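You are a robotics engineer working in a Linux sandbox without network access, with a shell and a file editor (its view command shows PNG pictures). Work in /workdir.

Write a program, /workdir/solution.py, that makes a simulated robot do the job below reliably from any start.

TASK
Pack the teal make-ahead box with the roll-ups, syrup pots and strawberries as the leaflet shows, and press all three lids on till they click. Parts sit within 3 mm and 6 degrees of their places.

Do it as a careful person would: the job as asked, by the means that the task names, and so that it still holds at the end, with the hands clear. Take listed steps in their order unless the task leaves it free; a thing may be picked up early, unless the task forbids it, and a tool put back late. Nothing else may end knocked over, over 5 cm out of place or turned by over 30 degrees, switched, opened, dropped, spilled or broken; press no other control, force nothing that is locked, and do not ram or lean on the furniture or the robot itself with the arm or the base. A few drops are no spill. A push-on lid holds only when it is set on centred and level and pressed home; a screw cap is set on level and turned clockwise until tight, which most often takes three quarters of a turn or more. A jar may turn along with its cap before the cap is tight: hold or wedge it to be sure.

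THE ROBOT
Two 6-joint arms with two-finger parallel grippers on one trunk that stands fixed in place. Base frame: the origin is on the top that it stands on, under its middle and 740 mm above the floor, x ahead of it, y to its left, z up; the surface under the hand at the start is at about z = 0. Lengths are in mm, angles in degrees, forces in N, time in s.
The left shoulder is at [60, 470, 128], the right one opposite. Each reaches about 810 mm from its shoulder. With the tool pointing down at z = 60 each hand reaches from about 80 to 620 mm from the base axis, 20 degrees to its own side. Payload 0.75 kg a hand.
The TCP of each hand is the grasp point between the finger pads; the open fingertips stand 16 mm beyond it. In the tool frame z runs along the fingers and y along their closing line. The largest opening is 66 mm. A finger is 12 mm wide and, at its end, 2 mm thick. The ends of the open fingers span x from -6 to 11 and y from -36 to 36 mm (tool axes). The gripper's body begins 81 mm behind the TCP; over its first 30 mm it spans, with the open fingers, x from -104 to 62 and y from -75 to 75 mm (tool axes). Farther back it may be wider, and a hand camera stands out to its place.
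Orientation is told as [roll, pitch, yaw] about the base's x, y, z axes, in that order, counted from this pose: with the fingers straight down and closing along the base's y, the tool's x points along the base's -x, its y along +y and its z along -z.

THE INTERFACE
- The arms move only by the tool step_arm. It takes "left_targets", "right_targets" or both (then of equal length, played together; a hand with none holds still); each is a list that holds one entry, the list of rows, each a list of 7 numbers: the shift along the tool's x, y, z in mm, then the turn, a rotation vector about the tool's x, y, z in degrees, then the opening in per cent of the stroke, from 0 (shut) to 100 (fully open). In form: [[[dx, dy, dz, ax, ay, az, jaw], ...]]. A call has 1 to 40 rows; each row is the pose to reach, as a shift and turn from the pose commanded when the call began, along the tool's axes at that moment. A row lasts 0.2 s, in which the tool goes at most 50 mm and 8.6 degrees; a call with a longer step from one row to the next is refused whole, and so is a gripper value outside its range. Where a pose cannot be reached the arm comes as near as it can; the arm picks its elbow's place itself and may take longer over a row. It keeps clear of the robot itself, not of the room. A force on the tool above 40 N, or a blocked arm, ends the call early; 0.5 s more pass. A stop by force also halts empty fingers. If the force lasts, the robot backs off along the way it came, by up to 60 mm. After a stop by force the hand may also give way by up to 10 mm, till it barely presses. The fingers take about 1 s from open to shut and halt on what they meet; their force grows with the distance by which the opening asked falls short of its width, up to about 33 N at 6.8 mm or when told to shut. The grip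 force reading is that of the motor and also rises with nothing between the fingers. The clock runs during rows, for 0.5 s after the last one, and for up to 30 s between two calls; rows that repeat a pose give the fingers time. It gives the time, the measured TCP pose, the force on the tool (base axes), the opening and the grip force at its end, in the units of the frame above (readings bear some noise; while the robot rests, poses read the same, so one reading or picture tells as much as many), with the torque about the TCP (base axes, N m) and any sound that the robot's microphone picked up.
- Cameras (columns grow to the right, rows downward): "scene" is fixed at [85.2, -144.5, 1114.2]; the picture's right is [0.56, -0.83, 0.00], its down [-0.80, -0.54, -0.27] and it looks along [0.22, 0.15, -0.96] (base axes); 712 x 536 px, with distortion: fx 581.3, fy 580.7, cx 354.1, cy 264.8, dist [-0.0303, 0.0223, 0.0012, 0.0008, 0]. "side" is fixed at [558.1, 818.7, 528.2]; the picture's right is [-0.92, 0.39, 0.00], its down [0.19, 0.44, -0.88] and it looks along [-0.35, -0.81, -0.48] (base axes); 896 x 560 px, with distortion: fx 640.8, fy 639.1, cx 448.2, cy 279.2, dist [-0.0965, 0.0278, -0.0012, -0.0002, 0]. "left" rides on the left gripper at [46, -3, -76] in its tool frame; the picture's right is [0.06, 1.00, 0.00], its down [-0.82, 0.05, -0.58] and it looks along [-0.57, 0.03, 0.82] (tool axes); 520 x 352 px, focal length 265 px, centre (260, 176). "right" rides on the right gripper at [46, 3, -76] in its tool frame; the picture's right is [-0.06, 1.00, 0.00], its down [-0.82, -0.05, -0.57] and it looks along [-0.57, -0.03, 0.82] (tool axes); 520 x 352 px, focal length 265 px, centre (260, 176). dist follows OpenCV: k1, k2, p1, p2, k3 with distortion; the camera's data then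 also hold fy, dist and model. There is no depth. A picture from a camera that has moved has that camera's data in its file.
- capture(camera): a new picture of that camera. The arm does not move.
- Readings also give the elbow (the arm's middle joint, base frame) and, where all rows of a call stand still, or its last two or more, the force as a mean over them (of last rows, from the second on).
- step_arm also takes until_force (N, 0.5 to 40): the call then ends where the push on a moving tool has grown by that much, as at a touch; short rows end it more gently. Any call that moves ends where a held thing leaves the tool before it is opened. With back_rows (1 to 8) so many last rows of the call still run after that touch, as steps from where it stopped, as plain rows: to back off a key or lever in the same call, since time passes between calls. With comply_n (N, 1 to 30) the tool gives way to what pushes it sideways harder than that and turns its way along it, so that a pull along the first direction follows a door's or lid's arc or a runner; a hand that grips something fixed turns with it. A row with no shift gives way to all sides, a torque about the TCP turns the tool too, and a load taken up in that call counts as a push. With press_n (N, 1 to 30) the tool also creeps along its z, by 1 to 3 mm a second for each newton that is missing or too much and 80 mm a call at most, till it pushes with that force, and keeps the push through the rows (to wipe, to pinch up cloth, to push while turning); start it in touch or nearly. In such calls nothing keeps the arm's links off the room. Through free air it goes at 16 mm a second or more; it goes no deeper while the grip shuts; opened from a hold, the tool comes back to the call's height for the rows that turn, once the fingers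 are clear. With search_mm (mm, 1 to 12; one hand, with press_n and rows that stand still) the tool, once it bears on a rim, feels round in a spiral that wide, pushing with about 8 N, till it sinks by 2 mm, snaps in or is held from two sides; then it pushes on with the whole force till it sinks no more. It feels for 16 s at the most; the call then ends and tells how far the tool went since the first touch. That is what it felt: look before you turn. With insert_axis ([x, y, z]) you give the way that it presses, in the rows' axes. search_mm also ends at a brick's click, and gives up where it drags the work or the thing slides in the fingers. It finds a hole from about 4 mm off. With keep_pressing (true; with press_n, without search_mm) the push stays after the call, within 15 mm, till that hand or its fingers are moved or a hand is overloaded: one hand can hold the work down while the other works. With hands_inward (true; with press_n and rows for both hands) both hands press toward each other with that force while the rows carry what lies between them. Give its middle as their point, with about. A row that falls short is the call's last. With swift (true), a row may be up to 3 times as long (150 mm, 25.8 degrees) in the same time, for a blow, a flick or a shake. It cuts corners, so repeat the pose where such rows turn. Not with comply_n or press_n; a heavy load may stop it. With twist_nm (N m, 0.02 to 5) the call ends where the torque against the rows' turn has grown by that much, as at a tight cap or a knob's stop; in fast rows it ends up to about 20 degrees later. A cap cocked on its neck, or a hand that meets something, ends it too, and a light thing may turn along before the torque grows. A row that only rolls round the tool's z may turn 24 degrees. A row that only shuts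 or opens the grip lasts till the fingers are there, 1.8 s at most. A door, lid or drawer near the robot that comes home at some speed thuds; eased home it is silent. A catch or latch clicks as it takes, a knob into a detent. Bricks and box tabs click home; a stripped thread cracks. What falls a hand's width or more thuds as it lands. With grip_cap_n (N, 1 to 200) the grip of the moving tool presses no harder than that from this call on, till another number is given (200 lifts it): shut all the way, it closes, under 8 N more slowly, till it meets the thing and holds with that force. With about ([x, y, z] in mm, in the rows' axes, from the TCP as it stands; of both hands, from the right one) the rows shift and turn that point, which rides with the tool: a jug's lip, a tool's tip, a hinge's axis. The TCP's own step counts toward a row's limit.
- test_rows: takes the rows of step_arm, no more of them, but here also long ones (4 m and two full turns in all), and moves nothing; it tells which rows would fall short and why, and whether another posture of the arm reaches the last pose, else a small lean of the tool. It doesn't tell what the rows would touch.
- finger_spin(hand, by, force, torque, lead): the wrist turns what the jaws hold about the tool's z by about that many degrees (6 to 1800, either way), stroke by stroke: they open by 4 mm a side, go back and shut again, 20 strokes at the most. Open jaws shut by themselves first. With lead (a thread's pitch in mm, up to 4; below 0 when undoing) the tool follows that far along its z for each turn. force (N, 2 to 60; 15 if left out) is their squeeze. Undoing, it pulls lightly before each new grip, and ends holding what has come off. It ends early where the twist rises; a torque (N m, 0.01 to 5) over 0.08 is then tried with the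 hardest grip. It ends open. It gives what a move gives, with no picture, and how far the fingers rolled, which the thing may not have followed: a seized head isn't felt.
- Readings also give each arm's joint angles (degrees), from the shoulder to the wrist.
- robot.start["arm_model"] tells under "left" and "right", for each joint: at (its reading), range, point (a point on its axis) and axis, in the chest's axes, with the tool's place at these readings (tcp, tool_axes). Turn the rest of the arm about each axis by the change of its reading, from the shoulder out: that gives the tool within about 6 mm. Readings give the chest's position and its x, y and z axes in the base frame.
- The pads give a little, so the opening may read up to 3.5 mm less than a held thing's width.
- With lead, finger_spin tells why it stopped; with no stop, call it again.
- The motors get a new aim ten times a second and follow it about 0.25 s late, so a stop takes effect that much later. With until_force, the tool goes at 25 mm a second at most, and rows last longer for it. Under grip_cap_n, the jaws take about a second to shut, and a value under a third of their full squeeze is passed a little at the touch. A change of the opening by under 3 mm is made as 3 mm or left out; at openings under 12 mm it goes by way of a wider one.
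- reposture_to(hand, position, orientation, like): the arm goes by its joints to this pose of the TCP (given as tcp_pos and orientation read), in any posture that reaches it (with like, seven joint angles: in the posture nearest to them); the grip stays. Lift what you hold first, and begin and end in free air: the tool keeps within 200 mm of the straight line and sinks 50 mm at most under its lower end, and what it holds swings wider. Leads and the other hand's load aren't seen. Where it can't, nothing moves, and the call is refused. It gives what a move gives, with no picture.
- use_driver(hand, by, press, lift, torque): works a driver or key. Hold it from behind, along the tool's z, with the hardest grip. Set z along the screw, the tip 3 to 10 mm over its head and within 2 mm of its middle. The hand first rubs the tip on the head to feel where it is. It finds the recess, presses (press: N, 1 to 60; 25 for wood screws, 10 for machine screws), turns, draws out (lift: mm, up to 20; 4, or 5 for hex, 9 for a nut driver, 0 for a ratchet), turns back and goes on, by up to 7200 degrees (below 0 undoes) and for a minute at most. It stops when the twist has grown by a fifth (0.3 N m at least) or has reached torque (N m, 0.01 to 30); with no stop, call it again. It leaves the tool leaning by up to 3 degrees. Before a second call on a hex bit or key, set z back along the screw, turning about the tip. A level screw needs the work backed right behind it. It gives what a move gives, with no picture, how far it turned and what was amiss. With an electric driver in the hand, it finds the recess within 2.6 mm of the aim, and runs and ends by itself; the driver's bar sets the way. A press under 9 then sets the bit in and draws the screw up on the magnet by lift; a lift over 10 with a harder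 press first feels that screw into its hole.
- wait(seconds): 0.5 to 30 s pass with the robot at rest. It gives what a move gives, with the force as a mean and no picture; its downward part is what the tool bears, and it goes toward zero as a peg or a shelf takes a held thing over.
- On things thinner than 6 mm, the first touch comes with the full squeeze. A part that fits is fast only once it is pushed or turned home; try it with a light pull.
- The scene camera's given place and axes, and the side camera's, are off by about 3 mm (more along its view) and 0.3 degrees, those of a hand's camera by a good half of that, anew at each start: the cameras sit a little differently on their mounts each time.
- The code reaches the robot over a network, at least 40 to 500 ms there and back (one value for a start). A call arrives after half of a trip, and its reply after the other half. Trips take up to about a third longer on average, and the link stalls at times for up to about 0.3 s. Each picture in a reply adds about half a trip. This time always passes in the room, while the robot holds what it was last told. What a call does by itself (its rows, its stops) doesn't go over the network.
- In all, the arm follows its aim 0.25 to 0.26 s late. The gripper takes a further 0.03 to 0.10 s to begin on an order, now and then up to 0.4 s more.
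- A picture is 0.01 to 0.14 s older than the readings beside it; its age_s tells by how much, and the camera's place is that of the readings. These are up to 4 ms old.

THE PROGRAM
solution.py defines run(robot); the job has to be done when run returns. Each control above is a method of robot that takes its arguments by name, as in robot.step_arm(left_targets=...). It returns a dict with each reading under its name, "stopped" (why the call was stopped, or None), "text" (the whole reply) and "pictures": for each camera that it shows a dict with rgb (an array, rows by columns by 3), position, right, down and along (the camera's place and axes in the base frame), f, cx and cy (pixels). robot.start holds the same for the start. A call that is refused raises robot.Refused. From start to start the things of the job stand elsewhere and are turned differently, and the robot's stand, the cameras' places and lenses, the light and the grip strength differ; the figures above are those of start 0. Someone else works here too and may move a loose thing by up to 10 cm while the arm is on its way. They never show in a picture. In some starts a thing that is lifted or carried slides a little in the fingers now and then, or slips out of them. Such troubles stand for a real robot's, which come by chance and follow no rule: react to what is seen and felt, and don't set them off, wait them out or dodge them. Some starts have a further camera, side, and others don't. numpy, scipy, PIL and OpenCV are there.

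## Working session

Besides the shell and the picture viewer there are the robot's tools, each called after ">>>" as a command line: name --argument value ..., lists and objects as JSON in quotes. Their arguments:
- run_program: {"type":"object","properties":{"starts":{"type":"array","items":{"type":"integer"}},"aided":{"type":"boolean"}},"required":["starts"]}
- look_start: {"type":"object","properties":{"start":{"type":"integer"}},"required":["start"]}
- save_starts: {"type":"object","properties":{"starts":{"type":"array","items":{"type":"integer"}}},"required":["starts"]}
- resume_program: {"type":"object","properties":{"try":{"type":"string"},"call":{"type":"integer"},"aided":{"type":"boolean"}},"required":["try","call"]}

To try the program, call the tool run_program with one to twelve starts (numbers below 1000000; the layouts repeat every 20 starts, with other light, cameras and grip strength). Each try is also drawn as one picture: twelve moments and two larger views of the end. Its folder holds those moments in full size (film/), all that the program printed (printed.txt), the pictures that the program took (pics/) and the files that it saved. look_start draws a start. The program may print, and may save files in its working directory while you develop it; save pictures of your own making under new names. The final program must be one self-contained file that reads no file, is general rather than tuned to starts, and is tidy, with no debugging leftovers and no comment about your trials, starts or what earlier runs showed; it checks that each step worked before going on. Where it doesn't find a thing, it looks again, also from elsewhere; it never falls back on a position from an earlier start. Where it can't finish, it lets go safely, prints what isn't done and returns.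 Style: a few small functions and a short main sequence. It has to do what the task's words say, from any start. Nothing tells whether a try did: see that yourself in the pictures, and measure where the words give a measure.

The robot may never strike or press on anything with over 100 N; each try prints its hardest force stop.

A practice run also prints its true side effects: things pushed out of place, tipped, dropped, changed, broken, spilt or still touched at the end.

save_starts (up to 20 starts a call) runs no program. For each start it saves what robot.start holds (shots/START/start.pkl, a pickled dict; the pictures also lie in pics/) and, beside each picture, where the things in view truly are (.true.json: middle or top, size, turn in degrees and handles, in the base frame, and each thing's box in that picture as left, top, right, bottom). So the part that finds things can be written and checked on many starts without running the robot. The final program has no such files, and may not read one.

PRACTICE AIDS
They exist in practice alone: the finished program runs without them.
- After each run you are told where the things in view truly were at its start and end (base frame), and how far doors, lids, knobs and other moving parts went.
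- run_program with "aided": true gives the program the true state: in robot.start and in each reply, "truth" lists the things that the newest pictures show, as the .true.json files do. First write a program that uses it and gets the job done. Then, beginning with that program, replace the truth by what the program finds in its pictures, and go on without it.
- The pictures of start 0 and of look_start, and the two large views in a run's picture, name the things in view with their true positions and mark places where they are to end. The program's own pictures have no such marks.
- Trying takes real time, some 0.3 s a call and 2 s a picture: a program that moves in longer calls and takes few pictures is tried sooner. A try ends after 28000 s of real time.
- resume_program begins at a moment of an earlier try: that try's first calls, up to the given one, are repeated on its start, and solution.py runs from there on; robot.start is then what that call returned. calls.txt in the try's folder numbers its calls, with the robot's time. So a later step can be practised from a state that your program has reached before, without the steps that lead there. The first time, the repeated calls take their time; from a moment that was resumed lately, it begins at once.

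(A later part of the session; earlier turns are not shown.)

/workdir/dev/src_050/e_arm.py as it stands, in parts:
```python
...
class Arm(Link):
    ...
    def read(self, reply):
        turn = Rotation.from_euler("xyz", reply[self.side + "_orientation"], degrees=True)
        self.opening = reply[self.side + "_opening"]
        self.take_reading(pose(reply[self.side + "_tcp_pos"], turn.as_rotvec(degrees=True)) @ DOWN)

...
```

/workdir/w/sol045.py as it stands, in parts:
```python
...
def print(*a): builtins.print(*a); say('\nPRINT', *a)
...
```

>>> run_program --starts '[0,1,2,3,4,5,6,7,8,9,10,11]' --aided true

```text
start 0: the program ran to its end; ended at 1614 s after 778 calls; force stops 0; side effects: none; picture: runs/052_start0/film.png
truly, at the start (base frame, mm): make-ahead box middle [344.0, -11.0, 28.0], turned -83.0 degrees; long divider middle [283.0, -260.0, 27.0], turned -90.0 degrees; short divider middle [243.0, -225.0, 27.0], turned -90.0 degrees; roll-up rack middle [395.0, 359.0, 24.0], turned 87.0 degrees; french toast roll-up middle [484.0, 225.0, 22.0], turned -90.0 degrees; french toast roll-up middle [428.0, 225.0, 22.0], turned -90.0 degrees; french toast roll-up middle [372.0, 225.0, 22.0], turned -90.0 degrees; french toast roll-up middle [316.0, 225.0, 22.0], turned -90.0 degrees; syrup pot middle [260.0, 410.0, 21.0], turned -90.0 degrees; garnish strawberry middle [253.0, 260.0, 21.0], turned -90.0 degrees; syrup pot middle [260.0, 335.0, 21.0], turned -90.0 degrees; garnish strawberry middle [253.0, 185.0, 21.0], turned -90.0 degrees; syrup pot lid middle [132.0, -285.0, 5.0], turned 85.0 degrees; syrup pot lid middle [264.0, -447.0, 9.0], turned -79.0 degrees; make-ahead box lid middle [415.0, -315.0, 18.0], turned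 -90.0 degrees; make-ahead box leaflet middle [630.0, -10.0, 133.0], turned -90.0 degrees
truly, at the end (base frame, mm): make-ahead box middle [177.0, 5.0, 28.0], turned -89.0 degrees; long divider middle [283.0, -260.0, 27.0], turned -90.0 degrees; short divider middle [243.0, -225.0, 27.0], turned -90.0 degrees; roll-up rack middle [395.0, 359.0, 24.0], turned 87.0 degrees; french toast roll-up middle [484.0, 225.0, 22.0], turned -90.0 degrees; french toast roll-up middle [428.0, 225.0, 22.0], turned -90.0 degrees; french toast roll-up middle [372.0, 225.0, 22.0], turned -90.0 degrees; french toast roll-up middle [316.0, 225.0, 22.0], turned -90.0 degrees; syrup pot middle [260.0, 410.0, 21.0], turned -90.0 degrees; garnish strawberry middle [254.0, 261.0, 16.0], turned -112.0 degrees; syrup pot middle [260.0, 335.0, 21.0], turned -90.0 degrees; garnish strawberry middle [230.0, -12.0, 15.0], turned -107.0 degrees; syrup pot lid middle [132.0, -285.0, 5.0], turned 85.0 degrees; syrup pot lid middle [264.0, -447.0, 9.0], turned -79.0 degrees; make-ahead box lid middle [415.0, -315.0, 18.0], turned -90.0 degrees; box lid tray middle [365.0, -315.0, 8.0], turned -90.0 degrees
gave up on a berry

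start 1: the program ran to its end; ended at 1505 s after 780 calls; force stops 0; side effects: none; picture: runs/052_start1/film.png
truly, at the start (base frame, mm): make-ahead box middle [362.0, -19.0, 28.0], turned -93.0 degrees; long divider middle [130.0, -268.0, 23.0], turned -130.0 degrees; short divider middle [243.0, -225.0, 27.0], turned -90.0 degrees; roll-up rack middle [410.0, 380.0, 24.0], turned -90.0 degrees; french toast roll-up middle [484.0, 225.0, 22.0], turned -90.0 degrees; french toast roll-up middle [428.0, 225.0, 22.0], turned -90.0 degrees; french toast roll-up middle [372.0, 225.0, 22.0], turned -90.0 degrees; french toast roll-up middle [316.0, 225.0, 22.0], turned -90.0 degrees; syrup pot middle [240.0, 425.0, 21.0], turned 82.0 degrees; garnish strawberry middle [253.0, 260.0, 21.0], turned -90.0 degrees; syrup pot middle [260.0, 335.0, 21.0], turned -90.0 degrees; garnish strawberry middle [253.0, 185.0, 21.0], turned -90.0 degrees; syrup pot lid middle [245.0, -345.0, 9.0], turned -90.0 degrees; syrup pot lid middle [261.0, -447.0, 9.0], turned 12.0 degrees; make-ahead box lid middle [415.0, -315.0, 18.0], turned -90.0 degrees; roll-up tray middle [365.0, 295.0, 9.0], turned -90.0 degrees
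truly, at the end (base frame, mm): make-ahead box middle [190.0, 18.0, 28.0], turned -89.0 degrees; long divider middle [130.0, -268.0, 23.0], turned -130.0 degrees; short divider middle [243.0, -225.0, 27.0], turned -90.0 degrees; roll-up rack middle [410.0, 380.0, 24.0], turned -90.0 degrees; french toast roll-up middle [484.0, 225.0, 22.0], turned -90.0 degrees; french toast roll-up middle [428.0, 225.0, 22.0], turned -90.0 degrees; french toast roll-up middle [372.0, 225.0, 22.0], turned -90.0 degrees; french toast roll-up middle [316.0, 225.0, 22.0], turned -90.0 degrees; syrup pot middle [240.0, 425.0, 21.0], turned 82.0 degrees; garnish strawberry middle [237.0, -16.0, 20.0], turned 0.0 degrees; syrup pot middle [260.0, 335.0, 21.0], turned -90.0 degrees; garnish strawberry middle [145.0, -19.0, 20.0], turned 1.0 degrees; syrup pot lid middle [245.0, -345.0, 9.0], turned -90.0 degrees; syrup pot lid middle [261.0, -447.0, 9.0], turned 12.0 degrees; make-ahead box lid middle [415.0, -315.0, 18.0], turned -90.0 degrees; box lid tray middle [365.0, -315.0, 8.0], turned -90.0 degrees

start 2: the program ran to its end; ended at 1790 s after 771 calls; force stops 0; side effects: none; picture: runs/052_start2/film.png
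truly, at the start (base frame, mm): make-ahead box middle [314.0, 85.0, 28.0], turned -93.0 degrees; long divider middle [283.0, -160.0, 27.0], turned -90.0 degrees; short divider middle [243.0, -125.0, 27.0], turned -90.0 degrees; roll-up rack middle [400.0, 489.0, 24.0], turned -90.0 degrees; french toast roll-up middle [474.0, 334.0, 22.0], turned -90.0 degrees; french toast roll-up middle [418.0, 334.0, 22.0], turned -90.0 degrees; french toast roll-up middle [362.0, 334.0, 22.0], turned -90.0 degrees; french toast roll-up middle [306.0, 334.0, 22.0], turned -90.0 degrees; syrup pot middle [250.0, 519.0, 21.0], turned -90.0 degrees; garnish strawberry middle [244.0, 369.0, 21.0], turned -90.0 degrees; syrup pot middle [266.0, 442.0, 21.0], turned -26.0 degrees; garnish strawberry middle [244.0, 294.0, 21.0], turned -90.0 degrees; syrup pot lid middle [104.0, -283.0, 5.0], turned -76.0 degrees; syrup pot lid middle [255.0, -325.0, 9.0], turned -90.0 degrees; make-ahead box lid middle [411.0, -180.0, 18.0], turned 89.0 degrees; box lid tray middle [365.0, -215.0, 8.0], turned -90.0 degrees
truly, at the end (base frame, mm): make-ahead box middle [193.0, 101.0, 28.0], turned -87.0 degrees; long divider middle [283.0, -160.0, 27.0], turned -90.0 degrees; short divider middle [243.0, -125.0, 27.0], turned -90.0 degrees; roll-up rack middle [400.0, 489.0, 24.0], turned -90.0 degrees; french toast roll-up middle [474.0, 334.0, 22.0], turned -90.0 degrees; french toast roll-up middle [418.0, 334.0, 22.0], turned -90.0 degrees; french toast roll-up middle [362.0, 334.0, 22.0], turned -90.0 degrees; french toast roll-up middle [306.0, 334.0, 22.0], turned -90.0 degrees; syrup pot middle [250.0, 519.0, 21.0], turned -90.0 degrees; garnish strawberry middle [143.0, 63.0, 20.0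], turned 4.0 degrees; syrup pot middle [266.0, 442.0, 21.0], turned -26.0 degrees; garnish strawberry middle [240.0, 67.0, 20.0], turned 3.0 degrees; syrup pot lid middle [104.0, -283.0, 5.0], turned -76.0 degrees; syrup pot lid middle [255.0, -325.0, 9.0], turned -90.0 degrees; make-ahead box lid middle [411.0, -180.0, 18.0], turned 89.0 degrees; roll-up tray middle [356.0, 404.0, 9.0], turned -90.0 degrees

start 3: the program ran to its end; ended at 849 s after 380 calls; force stops 0; side effects: bb box is still touched; bb berry1 is still touched; picture: runs/052_start3/film.png
truly, at the start (base frame, mm): make-ahead box middle [363.0, -5.0, 28.0], turned -92.0 degrees; long divider middle [283.0, -260.0, 27.0], turned -90.0 degrees; short divider middle [243.0, -225.0, 27.0], turned -90.0 degrees; roll-up rack middle [410.0, 380.0, 24.0], turned -90.0 degrees; french toast roll-up middle [484.0, 225.0, 22.0], turned -90.0 degrees; french toast roll-up middle [428.0, 225.0, 22.0], turned -90.0 degrees; french toast roll-up middle [372.0, 225.0, 22.0], turned -90.0 degrees; french toast roll-up middle [316.0, 225.0, 22.0], turned -90.0 degrees; syrup pot middle [239.0, 432.0, 21.0], turned -100.0 degrees; garnish strawberry middle [253.0, 260.0, 21.0], turned -90.0 degrees; syrup pot middle [260.0, 335.0, 21.0], turned -90.0 degrees; garnish strawberry middle [253.0, 185.0, 21.0], turned -90.0 degrees; syrup pot lid middle [139.0, -303.0, 5.0], turned 36.0 degrees; syrup pot lid middle [255.0, -425.0, 9.0], turned -90.0 degrees; make-ahead box lid middle [415.0, -315.0, 18.0], turned -90.0 degrees; roll-up tray middle [365.0, 295.0, 9.0], turned -90.0 degrees
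truly, at the end (base frame, mm): make-ahead box middle [151.0, 19.0, 52.0], turned 0.0 degrees; long divider middle [283.0, -260.0, 27.0], turned -90.0 degrees; short divider middle [243.0, -225.0, 27.0], turned -90.0 degrees; roll-up rack middle [410.0, 380.0, 24.0], turned -90.0 degrees; french toast roll-up middle [484.0, 225.0, 22.0], turned -90.0 degrees; french toast roll-up middle [428.0, 225.0, 22.0], turned -90.0 degrees; french toast roll-up middle [372.0, 225.0, 22.0], turned -90.0 degrees; french toast roll-up middle [316.0, 225.0, 22.0], turned -90.0 degrees; syrup pot middle [239.0, 432.0, 21.0], turned -100.0 degrees; garnish strawberry middle [189.0, 65.0, 36.0], turned 105.0 degrees; syrup pot middle [260.0, 335.0, 21.0], turned -90.0 degrees; garnish strawberry middle [247.0, 491.0, 246.0], turned 37.0 degrees; syrup pot lid middle [139.0, -303.0, 5.0], turned 36.0 degrees; syrup pot lid middle [255.0, -425.0, 9.0], turned -90.0 degrees; make-ahead box lid middle [415.0, -315.0, 18.0], turned -90.0 degrees; box lid tray middle [365.0, -315.0, 8.0], turned -90.0 degrees
Traceback (most recent call last):
  File "solution.py", line 1960, in run
    find(room, room.box); find(room, b)
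    ~~~~^^^^^^^^^^^^^^^^
  File "solution.py", line 1260, in find
    raise Stuck(f"the {thing.kind.name} is nowhere to be seen")
<run_path>.Stuck: the box is nowhere to be seen

start 4: the program ran to its end; ended at 1588 s after 812 calls; force stops 0; side effects: none; picture: runs/052_start4/film.png
truly, at the start (base frame, mm): make-ahead box middle [337.0, -18.0, 28.0], turned -92.0 degrees; long divider middle [283.0, -260.0, 27.0], turned -90.0 degrees; short divider middle [243.0, -225.0, 27.0], turned -90.0 degrees; roll-up rack middle [399.0, 349.0, 25.0], turned -87.0 degrees; french toast roll-up middle [484.0, 225.0, 22.0], turned -90.0 degrees; french toast roll-up middle [428.0, 225.0, 22.0], turned -90.0 degrees; french toast roll-up middle [372.0, 225.0, 22.0], turned -90.0 degrees; french toast roll-up middle [316.0, 225.0, 22.0], turned -90.0 degrees; syrup pot middle [269.0, 432.0, 21.0], turned 171.0 degrees; garnish strawberry middle [253.0, 260.0, 21.0], turned -90.0 degrees; syrup pot middle [260.0, 335.0, 21.0], turned -90.0 degrees; garnish strawberry middle [253.0, 185.0, 21.0], turned -90.0 degrees; syrup pot lid middle [109.0, -269.0, 5.0], turned -92.0 degrees; syrup pot lid middle [255.0, -425.0, 9.0], turned -90.0 degrees; make-ahead box lid middle [415.0, -315.0, 18.0], turned -90.0 degrees; roll-up tray middle [365.0, 295.0, 9.0], turned -90.0 degrees
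truly, at the end (base frame, mm): make-ahead box middle [264.0, 10.0, 28.0], turned -86.0 degrees; long divider middle [283.0, -260.0, 27.0], turned -90.0 degrees; short divider middle [243.0, -225.0, 27.0], turned -90.0 degrees; roll-up rack middle [399.0, 349.0, 25.0], turned -87.0 degrees; french toast roll-up middle [484.0, 225.0, 22.0], turned -90.0 degrees; french toast roll-up middle [428.0, 225.0, 22.0], turned -90.0 degrees; french toast roll-up middle [372.0, 225.0, 22.0], turned -90.0 degrees; french toast roll-up middle [316.0, 225.0, 22.0], turned -90.0 degrees; syrup pot middle [269.0, 432.0, 21.0], turned 171.0 degrees; garnish strawberry middle [220.0, -29.0, 20.0], turned 4.0 degrees; syrup pot middle [260.0, 335.0, 21.0], turned -90.0 degrees; garnish strawberry middle [315.0, -21.0, 20.0], turned 3.0 degrees; syrup pot lid middle [109.0, -269.0, 5.0], turned -92.0 degrees; syrup pot lid middle [255.0, -425.0, 9.0], turned -90.0 degrees; make-ahead box lid middle [415.0, -315.0, 18.0], turned -90.0 degrees; box lid tray middle [365.0, -315.0, 8.0], turned -90.0 degrees

start 5: the program ran to its end; ended at 1471 s after 789 calls; force stops 0; side effects: none; picture: runs/052_start5/film.png
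truly, at the start (base frame, mm): make-ahead box middle [294.0, -12.0, 28.0], turned -5.0 degrees; long divider middle [283.0, -260.0, 27.0], turned -90.0 degrees; short divider middle [243.0, -225.0, 27.0], turned -90.0 degrees; roll-up rack middle [410.0, 380.0, 24.0], turned -90.0 degrees; french toast roll-up middle [485.0, 254.0, 22.0], turned 108.0 degrees; french toast roll-up middle [430.0, 225.0, 22.0], turned -90.0 degrees; french toast roll-up middle [374.0, 225.0, 22.0], turned -90.0 degrees; french toast roll-up middle [318.0, 225.0, 22.0], turned -90.0 degrees; syrup pot middle [260.0, 410.0, 21.0], turned -90.0 degrees; garnish strawberry middle [253.0, 260.0, 21.0], turned -90.0 degrees; syrup pot middle [260.0, 335.0, 21.0], turned -90.0 degrees; garnish strawberry middle [253.0, 185.0, 21.0], turned -90.0 degrees; syrup pot lid middle [112.0, -308.0, 5.0], turned -100.0 degrees; syrup pot lid middle [255.0, -425.0, 9.0], turned -90.0 degrees; make-ahead box lid middle [415.0, -315.0, 18.0], turned -90.0 degrees; roll-up tray middle [365.0, 295.0, 9.0], turned -90.0 degrees
truly, at the end (base frame, mm): make-ahead box middle [200.0, 19.0, 28.0], turned -90.0 degrees; long divider middle [283.0, -260.0, 27.0], turned -90.0 degrees; short divider middle [243.0, -225.0, 27.0], turned -90.0 degrees; roll-up rack middle [410.0, 380.0, 24.0], turned -90.0 degrees; french toast roll-up middle [485.0, 254.0, 22.0], turned 107.0 degrees; french toast roll-up middle [430.0, 225.0, 22.0], turned -90.0 degrees; french toast roll-up middle [374.0, 225.0, 22.0], turned -90.0 degrees; french toast roll-up middle [318.0, 225.0, 22.0], turned -90.0 degrees; syrup pot middle [260.0, 410.0, 21.0], turned -90.0 degrees; garnish strawberry middle [152.0, -18.0, 20.0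], turned 0.0 degrees; syrup pot middle [260.0, 335.0, 21.0], turned -90.0 degrees; garnish strawberry middle [246.0, -17.0, 20.0], turned 0.0 degrees; syrup pot lid middle [112.0, -308.0, 5.0], turned -100.0 degrees; syrup pot lid middle [255.0, -425.0, 9.0], turned -90.0 degrees; make-ahead box lid middle [415.0, -315.0, 18.0], turned -90.0 degrees; box lid tray middle [365.0, -315.0, 8.0], turned -90.0 degrees
Setback: the fingers do not get round the box

start 6: the program ran to its end; ended at 1905 s after 814 calls; force stops 0; side effects: none; picture: runs/052_start6/film.png
truly, at the start (base frame, mm): make-ahead box middle [367.0, -14.0, 28.0], turned -90.0 degrees; long divider middle [112.0, -264.0, 23.0], turned -69.0 degrees; short divider middle [243.0, -225.0, 27.0], turned -90.0 degrees; roll-up rack middle [392.0, 386.0, 24.0], turned -86.0 degrees; french toast roll-up middle [475.0, 236.0, 22.0], turned -86.0 degrees; french toast roll-up middle [419.0, 232.0, 22.0], turned -87.0 degrees; french toast roll-up middle [363.0, 229.0, 22.0], turned -86.0 degrees; french toast roll-up middle [307.0, 225.0, 22.0], turned -87.0 degrees; syrup pot middle [240.0, 406.0, 21.0], turned -86.0 degrees; garnish strawberry middle [242.0, 256.0, 21.0], turned -86.0 degrees; syrup pot middle [264.0, 330.0, 21.0], turned -148.0 degrees; garnish strawberry middle [247.0, 181.0, 21.0], turned -86.0 degrees; syrup pot lid middle [245.0, -345.0, 9.0], turned -90.0 degrees; syrup pot lid middle [272.0, -441.0, 9.0], turned -143.0 degrees; make-ahead box lid middle [415.0, -315.0, 18.0], turned -90.0 degrees; roll-up tray middle [352.0, 298.0, 9.0], turned -86.0 degrees
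truly, at the end (base frame, mm): make-ahead box middle [202.0, 9.0, 28.0], turned -89.0 degrees; long divider middle [112.0, -264.0, 23.0], turned -69.0 degrees; short divider middle [243.0, -225.0, 27.0], turned -90.0 degrees; roll-up rack middle [391.0, 386.0, 24.0], turned -86.0 degrees; french toast roll-up middle [475.0, 236.0, 22.0], turned -86.0 degrees; french toast roll-up middle [419.0, 232.0, 22.0], turned -86.0 degrees; french toast roll-up middle [363.0, 229.0, 22.0], turned -86.0 degrees; french toast roll-up middle [307.0, 225.0, 22.0], turned -86.0 degrees; syrup pot middle [240.0, 406.0, 21.0], turned -86.0 degrees; garnish strawberry middle [249.0, -26.0, 20.0], turned 2.0 degrees; syrup pot middle [264.0, 330.0, 21.0], turned -148.0 degrees; garnish strawberry middle [156.0, -25.0, 20.0], turned 1.0 degrees; syrup pot lid middle [245.0, -345.0, 9.0], turned -90.0 degrees; syrup pot lid middle [272.0, -441.0, 9.0], turned -143.0 degrees; make-ahead box lid middle [415.0, -315.0, 18.0], turned -90.0 degrees; box lid tray middle [365.0, -315.0, 8.0], turned -90.0 degrees

start 7: the program ran to its end; ended at 1497 s after 773 calls; force stops 0; side effects: none; picture: runs/052_start7/film.png
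truly, at the start (base frame, mm): make-ahead box middle [305.0, 90.0, 28.0], turned -14.0 degrees; long divider middle [283.0, -160.0, 27.0], turned -90.0 degrees; short divider middle [243.0, -125.0, 27.0], turned -90.0 degrees; roll-up rack middle [400.0, 482.0, 24.0], turned -89.0 degrees; french toast roll-up middle [476.0, 328.0, 22.0], turned -89.0 degrees; french toast roll-up middle [420.0, 327.0, 22.0], turned -89.0 degrees; french toast roll-up middle [365.0, 326.0, 22.0], turned -89.0 degrees; french toast roll-up middle [309.0, 325.0, 22.0], turned -89.0 degrees; syrup pot middle [258.0, 528.0, 21.0], turned 100.0 degrees; garnish strawberry middle [245.0, 359.0, 21.0], turned -89.0 degrees; syrup pot middle [265.0, 439.0, 21.0], turned 130.0 degrees; garnish strawberry middle [246.0, 284.0, 21.0], turned -89.0 degrees; syrup pot lid middle [113.0, -170.0, 5.0], turned -68.0 degrees; syrup pot lid middle [276.0, -324.0, 9.0], turned 73.0 degrees; make-ahead box lid middle [415.0, -215.0, 18.0], turned -90.0 degrees; roll-up tray middle [357.0, 396.0, 9.0], turned -89.0 degrees
truly, at the end (base frame, mm): make-ahead box middle [114.0, 166.0, 35.0], turned 13.0 degrees; long divider middle [283.0, -160.0, 27.0], turned -90.0 degrees; short divider middle [243.0, -125.0, 27.0], turned -90.0 degrees; roll-up rack middle [402.0, 481.0, 24.0], turned -90.0 degrees; french toast roll-up middle [476.0, 326.0, 22.0], turned -90.0 degrees; french toast roll-up middle [420.0, 326.0, 22.0], turned -90.0 degrees; french toast roll-up middle [364.0, 326.0, 22.0], turned -90.0 degrees; french toast roll-up middle [308.0, 326.0, 22.0], turned -90.0 degrees; syrup pot middle [261.0, 529.0, 21.0], turned 99.0 degrees; garnish strawberry middle [89.0, 228.0, 22.0],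 turned -92.0 degrees; syrup pot middle [266.0, 440.0, 21.0], turned 129.0 degrees; garnish strawberry middle [203.0, 144.0, 29.0], turned 54.0 degrees; syrup pot lid middle [113.0, -170.0, 5.0], turned -68.0 degrees; syrup pot lid middle [276.0, -324.0, 9.0], turned 73.0 degrees; make-ahead box lid middle [415.0, -215.0, 18.0], turned -90.0 degrees; roll-up tray middle [357.0, 396.0, 9.0], turned -90.0 degrees
gave up on a berry

start 8: the program ran to its end; ended at 1607 s after 807 calls; force stops 0; side effects: bb berry0 is still touched; picture: runs/052_start8/film.png
truly, at the start (base frame, mm): make-ahead box middle [363.0, -12.0, 28.0], turned -23.0 degrees; long divider middle [283.0, -260.0, 27.0], turned -90.0 degrees; short divider middle [243.0, -225.0, 27.0], turned -90.0 degrees; roll-up rack middle [410.0, 380.0, 24.0], turned -90.0 degrees; french toast roll-up middle [484.0, 225.0, 22.0], turned -90.0 degrees; french toast roll-up middle [428.0, 225.0, 22.0], turned -90.0 degrees; french toast roll-up middle [372.0, 225.0, 22.0], turned -90.0 degrees; french toast roll-up middle [316.0, 225.0, 22.0], turned -90.0 degrees; syrup pot middle [260.0, 410.0, 21.0], turned -90.0 degrees; garnish strawberry middle [253.0, 260.0, 21.0], turned -90.0 degrees; syrup pot middle [260.0, 335.0, 21.0], turned -90.0 degrees; garnish strawberry middle [253.0, 185.0, 21.0], turned -90.0 degrees; syrup pot lid middle [54.0, -272.0, 5.0], turned 47.0 degrees; syrup pot lid middle [255.0, -425.0, 9.0], turned -90.0 degrees; make-ahead box lid middle [415.0, -315.0, 18.0], turned -90.0 degrees; roll-up tray middle [365.0, 295.0, 9.0], turned -90.0 degrees
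truly, at the end (base frame, mm): make-ahead box middle [190.0, 19.0, 28.0], turned -92.0 degrees; long divider middle [283.0, -260.0, 27.0], turned -90.0 degrees; short divider middle [243.0, -225.0, 27.0], turned -90.0 degrees; roll-up rack middle [410.0, 380.0, 24.0], turned -90.0 degrees; french toast roll-up middle [484.0, 225.0, 22.0], turned -90.0 degrees; french toast roll-up middle [428.0, 225.0, 22.0], turned -90.0 degrees; french toast roll-up middle [372.0, 225.0, 22.0], turned -90.0 degrees; french toast roll-up middle [316.0, 225.0, 22.0], turned -90.0 degrees; syrup pot middle [260.0, 410.0, 21.0], turned -90.0 degrees; garnish strawberry middle [230.0, 492.0, 245.0], turned 44.0 degrees; syrup pot middle [260.0, 335.0, 21.0], turned -90.0 degrees; garnish strawberry middle [145.0, -16.0, 20.0], turned -2.0 degrees; syrup pot lid middle [54.0, -272.0, 5.0], turned 47.0 degrees; syrup pot lid middle [255.0, -425.0, 9.0], turned -90.0 degrees; make-ahead box lid middle [415.0, -315.0, 18.0], turned -90.0 degrees; box lid tray middle [365.0, -315.0, 8.0], turned -90.0 degrees

start 9: the program ran to its end; ended at 1574 s after 785 calls; force stops 0; side effects: none; picture: runs/052_start9/film.png
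truly, at the start (base frame, mm): make-ahead box middle [328.0, 100.0, 28.0], turned -89.0 degrees; long divider middle [283.0, -160.0, 27.0], turned -90.0 degrees; short divider middle [243.0, -125.0, 27.0], turned -90.0 degrees; roll-up rack middle [418.0, 449.0, 25.0], turned -97.0 degrees; french toast roll-up middle [484.0, 325.0, 22.0], turned -90.0 degrees; french toast roll-up middle [428.0, 325.0, 22.0], turned -90.0 degrees; french toast roll-up middle [372.0, 325.0, 22.0], turned -90.0 degrees; french toast roll-up middle [316.0, 325.0, 22.0], turned -90.0 degrees; syrup pot middle [260.0, 510.0, 21.0], turned -90.0 degrees; garnish strawberry middle [253.0, 360.0, 21.0], turned -90.0 degrees; syrup pot middle [260.0, 435.0, 21.0], turned -90.0 degrees; garnish strawberry middle [253.0, 285.0, 21.0], turned -90.0 degrees; syrup pot lid middle [140.0, -298.0, 5.0], turned -79.0 degrees; syrup pot lid middle [255.0, -325.0, 9.0], turned -90.0 degrees; make-ahead box lid middle [415.0, -215.0, 18.0], turned -90.0 degrees; roll-up tray middle [365.0, 395.0, 9.0], turned -90.0 degrees
truly, at the end (base frame, mm): make-ahead box middle [198.0, 93.0, 28.0], turned -91.0 degrees; long divider middle [283.0, -160.0, 27.0], turned -90.0 degrees; short divider middle [243.0, -125.0, 27.0], turned -90.0 degrees; roll-up rack middle [418.0, 449.0, 25.0], turned -97.0 degrees; french toast roll-up middle [484.0, 325.0, 22.0], turned -90.0 degrees; french toast roll-up middle [428.0, 325.0, 22.0], turned -90.0 degrees; french toast roll-up middle [372.0, 325.0, 22.0], turned -90.0 degrees; french toast roll-up middle [316.0, 325.0, 22.0], turned -90.0 degrees; syrup pot middle [260.0, 510.0, 21.0], turned -90.0 degrees; garnish strawberry middle [242.0, 126.0, 20.0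], turned 3.0 degrees; syrup pot middle [260.0, 435.0, 21.0], turned -90.0 degrees; garnish strawberry middle [245.0, 55.0, 20.0], turned -1.0 degrees; syrup pot lid middle [140.0, -298.0, 5.0], turned -79.0 degrees; syrup pot lid middle [255.0, -325.0, 9.0], turned -90.0 degrees; make-ahead box lid middle [415.0, -215.0, 18.0], turned -90.0 degrees; roll-up tray middle [365.0, 395.0, 9.0], turned -90.0 degrees

start 10: the program ran to its end; ended at 1446 s after 784 calls; force stops 0; side effects: none; picture: runs/052_start10/film.png
truly, at the start (base frame, mm): make-ahead box middle [344.0, 45.0, 28.0], turned -88.0 degrees; long divider middle [283.0, -210.0, 27.0], turned -90.0 degrees; short divider middle [243.0, -175.0, 27.0], turned -90.0 degrees; roll-up rack middle [410.0, 430.0, 24.0], turned -90.0 degrees; french toast roll-up middle [484.0, 275.0, 22.0], turned -90.0 degrees; french toast roll-up middle [428.0, 275.0, 22.0], turned -90.0 degrees; french toast roll-up middle [372.0, 275.0, 22.0], turned -90.0 degrees; french toast roll-up middle [316.0, 275.0, 22.0], turned -90.0 degrees; syrup pot middle [260.0, 460.0, 21.0], turned -90.0 degrees; garnish strawberry middle [253.0, 310.0, 21.0], turned -90.0 degrees; syrup pot middle [260.0, 385.0, 21.0], turned -90.0 degrees; garnish strawberry middle [253.0, 235.0, 21.0], turned -90.0 degrees; syrup pot lid middle [68.0, -238.0, 5.0], turned 120.0 degrees; syrup pot lid middle [249.0, -389.0, 9.0], turned 156.0 degrees; make-ahead box lid middle [415.0, -265.0, 18.0], turned -90.0 degrees; roll-up tray middle [365.0, 345.0, 9.0], turned -90.0 degrees
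truly, at the end (base frame, mm): make-ahead box middle [202.0, 35.0, 28.0], turned -91.0 degrees; long divider middle [283.0, -210.0, 27.0], turned -90.0 degrees; short divider middle [243.0, -175.0, 27.0], turned -90.0 degrees; roll-up rack middle [410.0, 430.0, 24.0], turned -90.0 degrees; french toast roll-up middle [484.0, 275.0, 22.0], turned -90.0 degrees; french toast roll-up middle [428.0, 275.0, 22.0], turned -90.0 degrees; french toast roll-up middle [372.0, 275.0, 22.0], turned -90.0 degrees; french toast roll-up middle [316.0, 275.0, 22.0], turned -90.0 degrees; syrup pot middle [260.0, 460.0, 21.0], turned -90.0 degrees; garnish strawberry middle [248.0, -1.0, 20.0], turned 0.0 degrees; syrup pot middle [260.0, 385.0, 21.0], turned -90.0 degrees; garnish strawberry middle [155.0, 0.0, 20.0], turned -1.0 degrees; syrup pot lid middle [68.0, -238.0, 5.0], turned 120.0 degrees; syrup pot lid middle [249.0, -389.0, 9.0], turned 156.0 degrees; make-ahead box lid middle [415.0, -265.0, 18.0], turned -90.0 degrees; roll-up tray middle [365.0, 345.0, 9.0], turned -90.0 degrees

start 11: the program ran to its end; ended at 1460 s after 779 calls; force stops 0; side effects: none; picture: runs/052_start11/film.png
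truly, at the start (base frame, mm): make-ahead box middle [372.0, -2.0, 28.0], turned -97.0 degrees; long divider middle [283.0, -260.0, 27.0], turned -90.0 degrees; short divider middle [243.0, -225.0, 27.0], turned -90.0 degrees; roll-up rack middle [405.0, 398.0, 24.0], turned -89.0 degrees; french toast roll-up middle [481.0, 245.0, 22.0], turned -89.0 degrees; french toast roll-up middle [425.0, 244.0, 22.0], turned -89.0 degrees; french toast roll-up middle [369.0, 243.0, 22.0], turned -89.0 degrees; french toast roll-up middle [313.0, 242.0, 22.0], turned -89.0 degrees; syrup pot middle [254.0, 426.0, 21.0], turned -89.0 degrees; garnish strawberry middle [250.0, 275.0, 21.0], turned -89.0 degrees; syrup pot middle [275.0, 364.0, 21.0], turned -61.0 degrees; garnish strawberry middle [251.0, 201.0, 21.0], turned -89.0 degrees; syrup pot lid middle [59.0, -339.0, 5.0], turned 138.0 degrees; syrup pot lid middle [266.0, -430.0, 9.0], turned -121.0 degrees; make-ahead box lid middle [415.0, -315.0, 18.0], turned -90.0 degrees; roll-up tray middle [361.0, 313.0, 9.0], turned -89.0 degrees
truly, at the end (base frame, mm): make-ahead box middle [195.0, 16.0, 28.0], turned -92.0 degrees; long divider middle [283.0, -260.0, 27.0], turned -90.0 degrees; short divider middle [243.0, -225.0, 27.0], turned -90.0 degrees; roll-up rack middle [405.0, 398.0, 24.0], turned -89.0 degrees; french toast roll-up middle [481.0, 245.0, 22.0], turned -89.0 degrees; french toast roll-up middle [425.0, 244.0, 22.0], turned -89.0 degrees; french toast roll-up middle [369.0, 243.0, 22.0], turned -89.0 degrees; french toast roll-up middle [313.0, 242.0, 22.0], turned -89.0 degrees; syrup pot middle [254.0, 426.0, 21.0], turned -89.0 degrees; garnish strawberry middle [148.0, -19.0, 20.0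], turned -3.0 degrees; syrup pot middle [275.0, 364.0, 21.0], turned -61.0 degrees; garnish strawberry middle [253.0, 204.0, 17.0], turned -83.0 degrees; syrup pot lid middle [59.0, -339.0, 5.0], turned 138.0 degrees; syrup pot lid middle [266.0, -430.0, 9.0], turned -121.0 degrees; make-ahead box lid middle [415.0, -315.0, 18.0], turned -90.0 degrees; box lid tray middle [365.0, -315.0, 8.0], turned -90.0 degrees
gave up on a berry
```

```bash
cd /workdir; cat > dev/relsum.py <<'E'
import sys,glob,re,collections
import numpy as np
R=[]
for pat in sys.argv[1:]:
  for f in sorted(glob.glob(f'/workdir/runs/{pat}*/trace.txt')):
    L=open(f).read().split('\n'); pend=None
    for i,l in enumerate(L):
        if l.startswith('-- let_go strawberry box'):
            held=[x for x in L[:i] if x.startswith('  #')][-1]
            g=lambda x:[float(v) for v in re.search(r'[lr] \(([-\d.]+) ([-\d.]+) ([-\d.]+) \|.*tilt ([\d.]+)\) o([\d.]+)',x).groups()]
            pend=g(held),g(L[i+1]),g(L[i+2]),re.search(r'#(\d+)',L[i+1]).group(1)
        if l.startswith('RES'):
            w=l.split(); R.append(dict(run=f.split('/')[-2],drop=w[2],step=w[3],lean=w[4],arm=w[5],y=w[6],dx=float(w[8]),dy=float(w[9]),yaw=float(w[10]),tilt=float(w[12]),z=pend[0][2],o0=pend[0][4],o1=pend[1][4],rise=pend[2][2]-pend[1][2],call=pend[3]))
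def show(name,S):
    if not S: return
    ok=[r for r in S if r['tilt']<8]
    print('%-26s n=%3d rolled %2d  off %2d  dx %.1f±%.1f dy %.1f±%.1f z %.1f'%(name,len(S),len(S)-len(ok),sum(np.hypot(r['dx'],r['dy'])>2.5 for r in ok),*[f([r[k] for r in ok]) for k in('dx','dy') for f in(np.mean,np.std)],np.mean([r['z'] for r in S])))
show('all',R)
for keys in (['drop'],['step'],['lean'],['y'],['arm'],['step','drop'],['step','lean']):
    for v in sorted({tuple(r[k] for k in keys) for r in R}): show(str(keys)+' '.join(v),[r for r in R if tuple(r[k] for k in keys)==v])
for r in R:
    if r['tilt']>=8: print(*r.values())
E
python3 dev/relsum.py 052; grep -h "^Setback" runs/052*/trace.txt | sed 's/row [0-9]*/row/' | sort | uniq -c
```

```text
all                        n=159 rolled 20  off 15  dx -0.1±1.3 dy -0.0±1.0 z 27.1
['drop']2                  n= 47 rolled 10  off  6  dx 0.0±1.7 dy 0.2±1.0 z 25.1
['drop']3.6                n= 55 rolled  7  off  5  dx 0.2±1.2 dy -0.2±0.9 z 27.2
['drop']5.2                n= 57 rolled  3  off  4  dx -0.3±1.1 dy 0.0±1.1 z 28.8
['step']3.2                n= 77 rolled  5  off  3  dx -0.2±1.1 dy -0.3±0.9 z 27.1
['step']None               n= 82 rolled 15  off 12  dx 0.1±1.5 dy 0.3±1.1 z 27.2
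['lean']-4                 n= 80 rolled 16  off  8  dx -0.1±1.3 dy -0.1±1.0 z 27.2
['lean']0                  n= 79 rolled  4  off  7  dx 0.0±1.3 dy 0.0±1.0 z 27.1
['y']-47                   n= 83 rolled 11  off  9  dx -0.1±1.4 dy 0.3±1.0 z 26.9
['y']47                    n= 76 rolled  9  off  6  dx -0.0±1.3 dy -0.3±0.9 z 27.4
['arm']left                n=159 rolled 20  off 15  dx -0.1±1.3 dy -0.0±1.0 z 27.1
['step', 'drop']3.2 2      n= 25 rolled  5  off  2  dx -0.1±1.3 dy -0.1±0.8 z 25.2
['step', 'drop']3.2 3.6    n= 25 rolled  0  off  1  dx -0.2±1.0 dy -0.3±0.8 z 27.0
['step', 'drop']3.2 5.2    n= 27 rolled  0  off  0  dx -0.3±0.9 dy -0.3±0.9 z 28.9
['step', 'drop']None 2     n= 22 rolled  5  off  4  dx 0.1±2.0 dy 0.6±1.0 z 24.9
['step', 'drop']None 3.6   n= 30 rolled  7  off  4  dx 0.5±1.3 dy -0.0±1.1 z 27.3
['step', 'drop']None 5.2   n= 30 rolled  3  off  4  dx -0.3±1.1 dy 0.3±1.1 z 28.7
['step', 'lean']3.2 -4     n= 34 rolled  3  off  1  dx -0.3±1.2 dy -0.4±0.7 z 27.0
['step', 'lean']3.2 0      n= 43 rolled  2  off  2  dx -0.1±1.0 dy -0.1±1.0 z 27.2
['step', 'lean']None -4    n= 46 rolled 13  off  7  dx 0.0±1.4 dy 0.3±1.1 z 27.3
['step', 'lean']None 0     n= 36 rolled  2  off  5  dx 0.2±1.6 dy 0.2±1.0 z 27.0
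052_start0 3.6 None -4 left 47 -5.3 -1.5 2.0 29.0 26.6 40.1 44.2 7.600000000000001 481
052_start0 5.2 None 0 left 47 -4.1 -2.0 5.0 18.0 29.2 40.1 46.9 69.9 589
052_start0 2 None -4 left 47 -8.3 -3.5 4.0 29.0 25.9 40.5 44.5 6.799999999999997 682
052_start10 2 3.2 -4 left -47 -7.3 3.5 3.0 29.0 24.6 40.4 43.4 11.599999999999998 674
052_start2 2 None -4 left -47 5.3 -0.5 -2.0 27.0 24.4 41.2 42.4 8.600000000000001 95
052_start2 2 None -4 left -47 4.2 -1.4 -3.0 39.0 24.6 41.2 42.4 10.900000000000002 196
052_start2 3.6 None -4 left 47 -0.6 -4.2 4.0 17.0 27.5 40.8 42.4 9.700000000000003 368
052_start2 2 None -4 left -47 -0.8 -4.9 1.0 18.0 23.6 40.8 41.2 8.400000000000002 762
052_start3 3.6 None -4 left -47 -3.1 0.0 1.0 18.0 27.2 41.2 43.7 7.899999999999999 95
052_start3 3.6 None -4 left 47 -1.1 -5.0 4.0 13.0 26.4 40.6 44.2 3.3000000000000007 131
052_start4 2 None 0 left 47 -8.5 -2.9 6.0 29.0 26.1 40.3 44.5 7.5 352
052_start4 5.2 None -4 left 47 -6.7 -2.5 6.0 29.0 28.1 40.0 44.6 9.900000000000002 557
052_start6 3.6 None -4 left 47 -8.4 -5.5 6.0 29.0 25.6 40.5 41.7 7.300000000000001 424
052_start6 2 3.2 -4 left -47 -11.1 5.0 1.0 17.0 26.1 40.5 43.5 12.200000000000003 581
052_start7 2 3.2 0 left -47 5.9 0.0 -4.0 28.0 24.5 41.2 42.2 11.600000000000001 93
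052_start7 5.2 None -4 left 47 -4.5 -5.9 8.0 29.0 28.2 39.9 44.6 4.799999999999997 320
052_start8 3.6 None -4 left -47 -4.3 -2.9 2.0 18.0 27.7 40.9 44.3 11.600000000000001 173
052_start9 3.6 None -4 left -47 -8.1 -1.0 6.0 29.0 26.3 40.7 43.9 9.000000000000004 94
052_start9 2 3.2 -4 left -47 -4.2 -1.5 1.0 18.0 25.8 40.7 43.6 14.200000000000003 374
052_start9 2 3.2 0 left -47 -2.4 5.6 2.0 20.0 24.3 40.7 43.6 15.100000000000001 780
     14 Setback stopped in row (left hand): the force on the tool changed by as much as was asked; the commanded pose now lies on the row's line, as far along as the tool got
      4 Setback stopped in row (left hand): the held thing left the tool; the commanded pose is now the measured one
      2 Setback the box is not where it was
      3 Setback the fingers do not get round the strawberry
      1 Setback the left hand falls short
      1 Setback the right hand falls short
      4 Setback the strawberry is not where it was
```

```bash
cd /workdir; tail -32 runs/052_start8/trace.txt | cut -c1-180; echo; grep -n "UNDO\|^Setback" runs/052_start8/trace.txt | cut -c1-150
```

```text
LOOK 263 #782 left 0.3s: syrup pot ERR(8.9 0.8 0.4|0.0); syrup pot NO <0.21/0.46/0>; strawberry <0.99/0.99/1 0.99/0.99/0> ERR(8.2 0.2 0.3|-0.1)
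-- grasp strawberry left
  #783 t=1562 l (257.7 266.0 96.0 | -1.2 tilt 0.1) o58.5 F[0.9, -1.6, -0.6] g0.0   
  #784 t=1564 l (257.5 263.4 59.4 | -1.0 tilt 0.1) o58.5 F[0.0, 0.1, 1.7] g0.1 {'until_force': 15}   miss [-0.7 -0.8 -0.1]
LOOK 264 #785 left 0.2s: syrup pot ERR(8.9 0.8 0.4|0.0); strawberry <0.99/0.99/1 0.98/0.98/0> ERR(8.3 0.2 0.2|-0.1)
  #786 t=1567 l (258.2 263.7 25.7 | -1.2 tilt 0.2) o58.5 F[0.3, -0.7, 0.5] g0.0 {'until_force': 15}   miss [-0.  -0.5 -0.5]
  #787 t=1570 l (258.1 264.7 24.3 | -1.3 tilt 0.2) o41.0 F[0.7, -0.6, 2.2] g3.1 {'grip_cap_n': 5}  
  #788 t=1572 l (259.6 263.8 49.9 | -1.3 tilt 0.3) o41.0 F[-0.6, 0.2, -2.2] g2.9    miss [ 1.5 -0.9  0.6]
LOOK 265 #789 left 0.2s: syrup pot ERR(8.9 0.8 0.4|0.0); strawberry <0.93/0.93/1 0.94/0.94/1> ERR(8.1 1.0 -0.6|-0.4)
-- insert strawberry left
-- carry strawberry left
  #790 t=1575 l (262.6 264.2 120.0 | -1.3 tilt 0.4) o41.0 F[0.1, -0.1, -2.8] g3.2    miss [ 3.  -0.9 -0.5]
  #791 t=1580 l (241.3 -23.1 118.1 | 87.7 tilt 0.4) o40.1 F[-2.4, 3.8, -1.7] g4.7    miss [ 0.6 -1.2 -2.4]
LOOK 266 #792 left 0.5s: box <1.00/0.88/2 1.00/0.89/0> ERR(5.3 0.5 0.6|-0.2); strawberry ERR(4.9 0.5 0.7|0.9); long divider ERR(2.7 9.9 0.8|-0.5); strawberry <0.84/0.84/5 0.89/0.89
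LOOK 267 #793 right 0.7s: box <0.95/0.87/0 0.94/0.87/0> ERR(5.3 0.5 0.6|-0.2); rack ERR(9.4 -1.0 -0.0|-0.6); roll-up ERR(7.5 -0.2 0.2|-0.6); strawberry ERR(4.9 0.5 0.7|1.0); syrup 
  #794 t=1585 l (239.8 -23.0 47.0 | 87.7 tilt 0.0) o40.1 F[-0.5, -1.0, 0.6] g5.2    miss [-0.6 -0.9  0.4]
  #795 t=1586 l (239.6 -22.2 37.8 | 87.4 tilt 0.1) o40.1 F[-0.2, -1.2, 0.2] g4.7    miss [-0.8 -0.   1.2]
LOOK 268 #796 left 0.3s: box <0.97/0.94/1 0.97/0.93/0> ERR(5.3 0.5 0.6|-0.2); strawberry ERR(4.9 0.6 0.6|0.9); strawberry <0.91/0.91/1 0.92/0.92/1> ERR(4.7 -0.3 0.7|-0.5)
LOOK 269 #797 right 0.7s: box <0.92/0.87/0 0.93/0.87/0> ERR(5.3 0.5 0.6|-0.2); rack ERR(9.4 -1.0 -0.0|-0.6); roll-up ERR(7.5 -0.2 0.2|-0.6); strawberry ERR(4.9 0.5 0.6|0.9); syrup 
  #798 t=1589 l (241.5 -20.6 32.2 | 88.0 tilt 0.2) o40.1 F[0.4, -2.3, 0.5] g4.9    miss [ 1.3  1.4 -2.6] OFF [1.9 8.4 0.3]
  #799 t=1590 l (241.2 -22.2 28.1 | 87.9 tilt 0.5) o40.1 F[0.2, -1.1, 0.6] g5.0    miss [ 0.9 -0.2  0.6]
LOOK 270 #800 left 0.3s: box <1.00/0.86/0 1.00/0.88/0> ERR(5.2 0.6 0.6|-0.3); strawberry <0.89/0.89/1 0.88/0.88/1> ERR(4.1 0.3 1.0|-0.1)
LOOK 271 #801 right 0.7s: box <0.91/0.85/0 0.90/0.85/0> ERR(5.2 0.6 0.6|-0.3); rack ERR(9.4 -1.0 -0.0|-0.6); roll-up ERR(7.5 -0.2 0.2|-0.6); strawberry ERR(4.7 0.6 0.5|0.9); syrup 
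-- let_go strawberry box left
  #802 t=1593 l (240.8 -22.1 27.4 | 87.9 tilt 0.4) o43.1 F[0.3, -0.3, 1.4] g0.2   
  #803 t=1595 l (240.7 -21.4 40.7 | 88.1 tilt 0.5) o43.1 F[0.8, -1.1, -2.5] g0.5    miss [-0.   0.7  0.4]
  #804 t=1597 l (239.3 -20.6 97.4 | 88.3 tilt 0.9) o43.1 F[-0.2, 0.0, -0.8] g0.8    miss [-1.   0.4  1.4]
LOOK 272 #805 left 0.5s: box <0.96/0.78/1 0.98/0.78/1> ERR(5.5 0.3 0.6|-0.4); strawberry ERR(4.9 0.4 0.5|0.7); long divider ERR(2.7 9.8 0.8|-0.5); strawberry NO <0.09/0.09/1 0.10/0
RES 0 3.6 3.2 0 left 47 true -2.6 -2.8 4 tilt 7

  #806 t=1603 l (246.4 490.2 250.7 | 130.3 tilt 0.3) o43.1 F[1.0, -0.5, -1.5] g0.6    miss [-3.6  0.2  0.7]
  #807 t=1607 r (248.9 -490.4 249.7 | -129.7 tilt 0.3) o65.9 F[1.5, 0.3, 0.6] g0.0    miss [-1.1 -0.4 -0.3]

294:UNDO 18 -18 29
312:UNDO 29 29 29
332:UNDO 29 29 0
569:UNDO 29 29 29
586:UNDO 29 29 0
662:UNDO 18 -18 29
680:UNDO 29 29 0
756:UNDO 29 29 0
```

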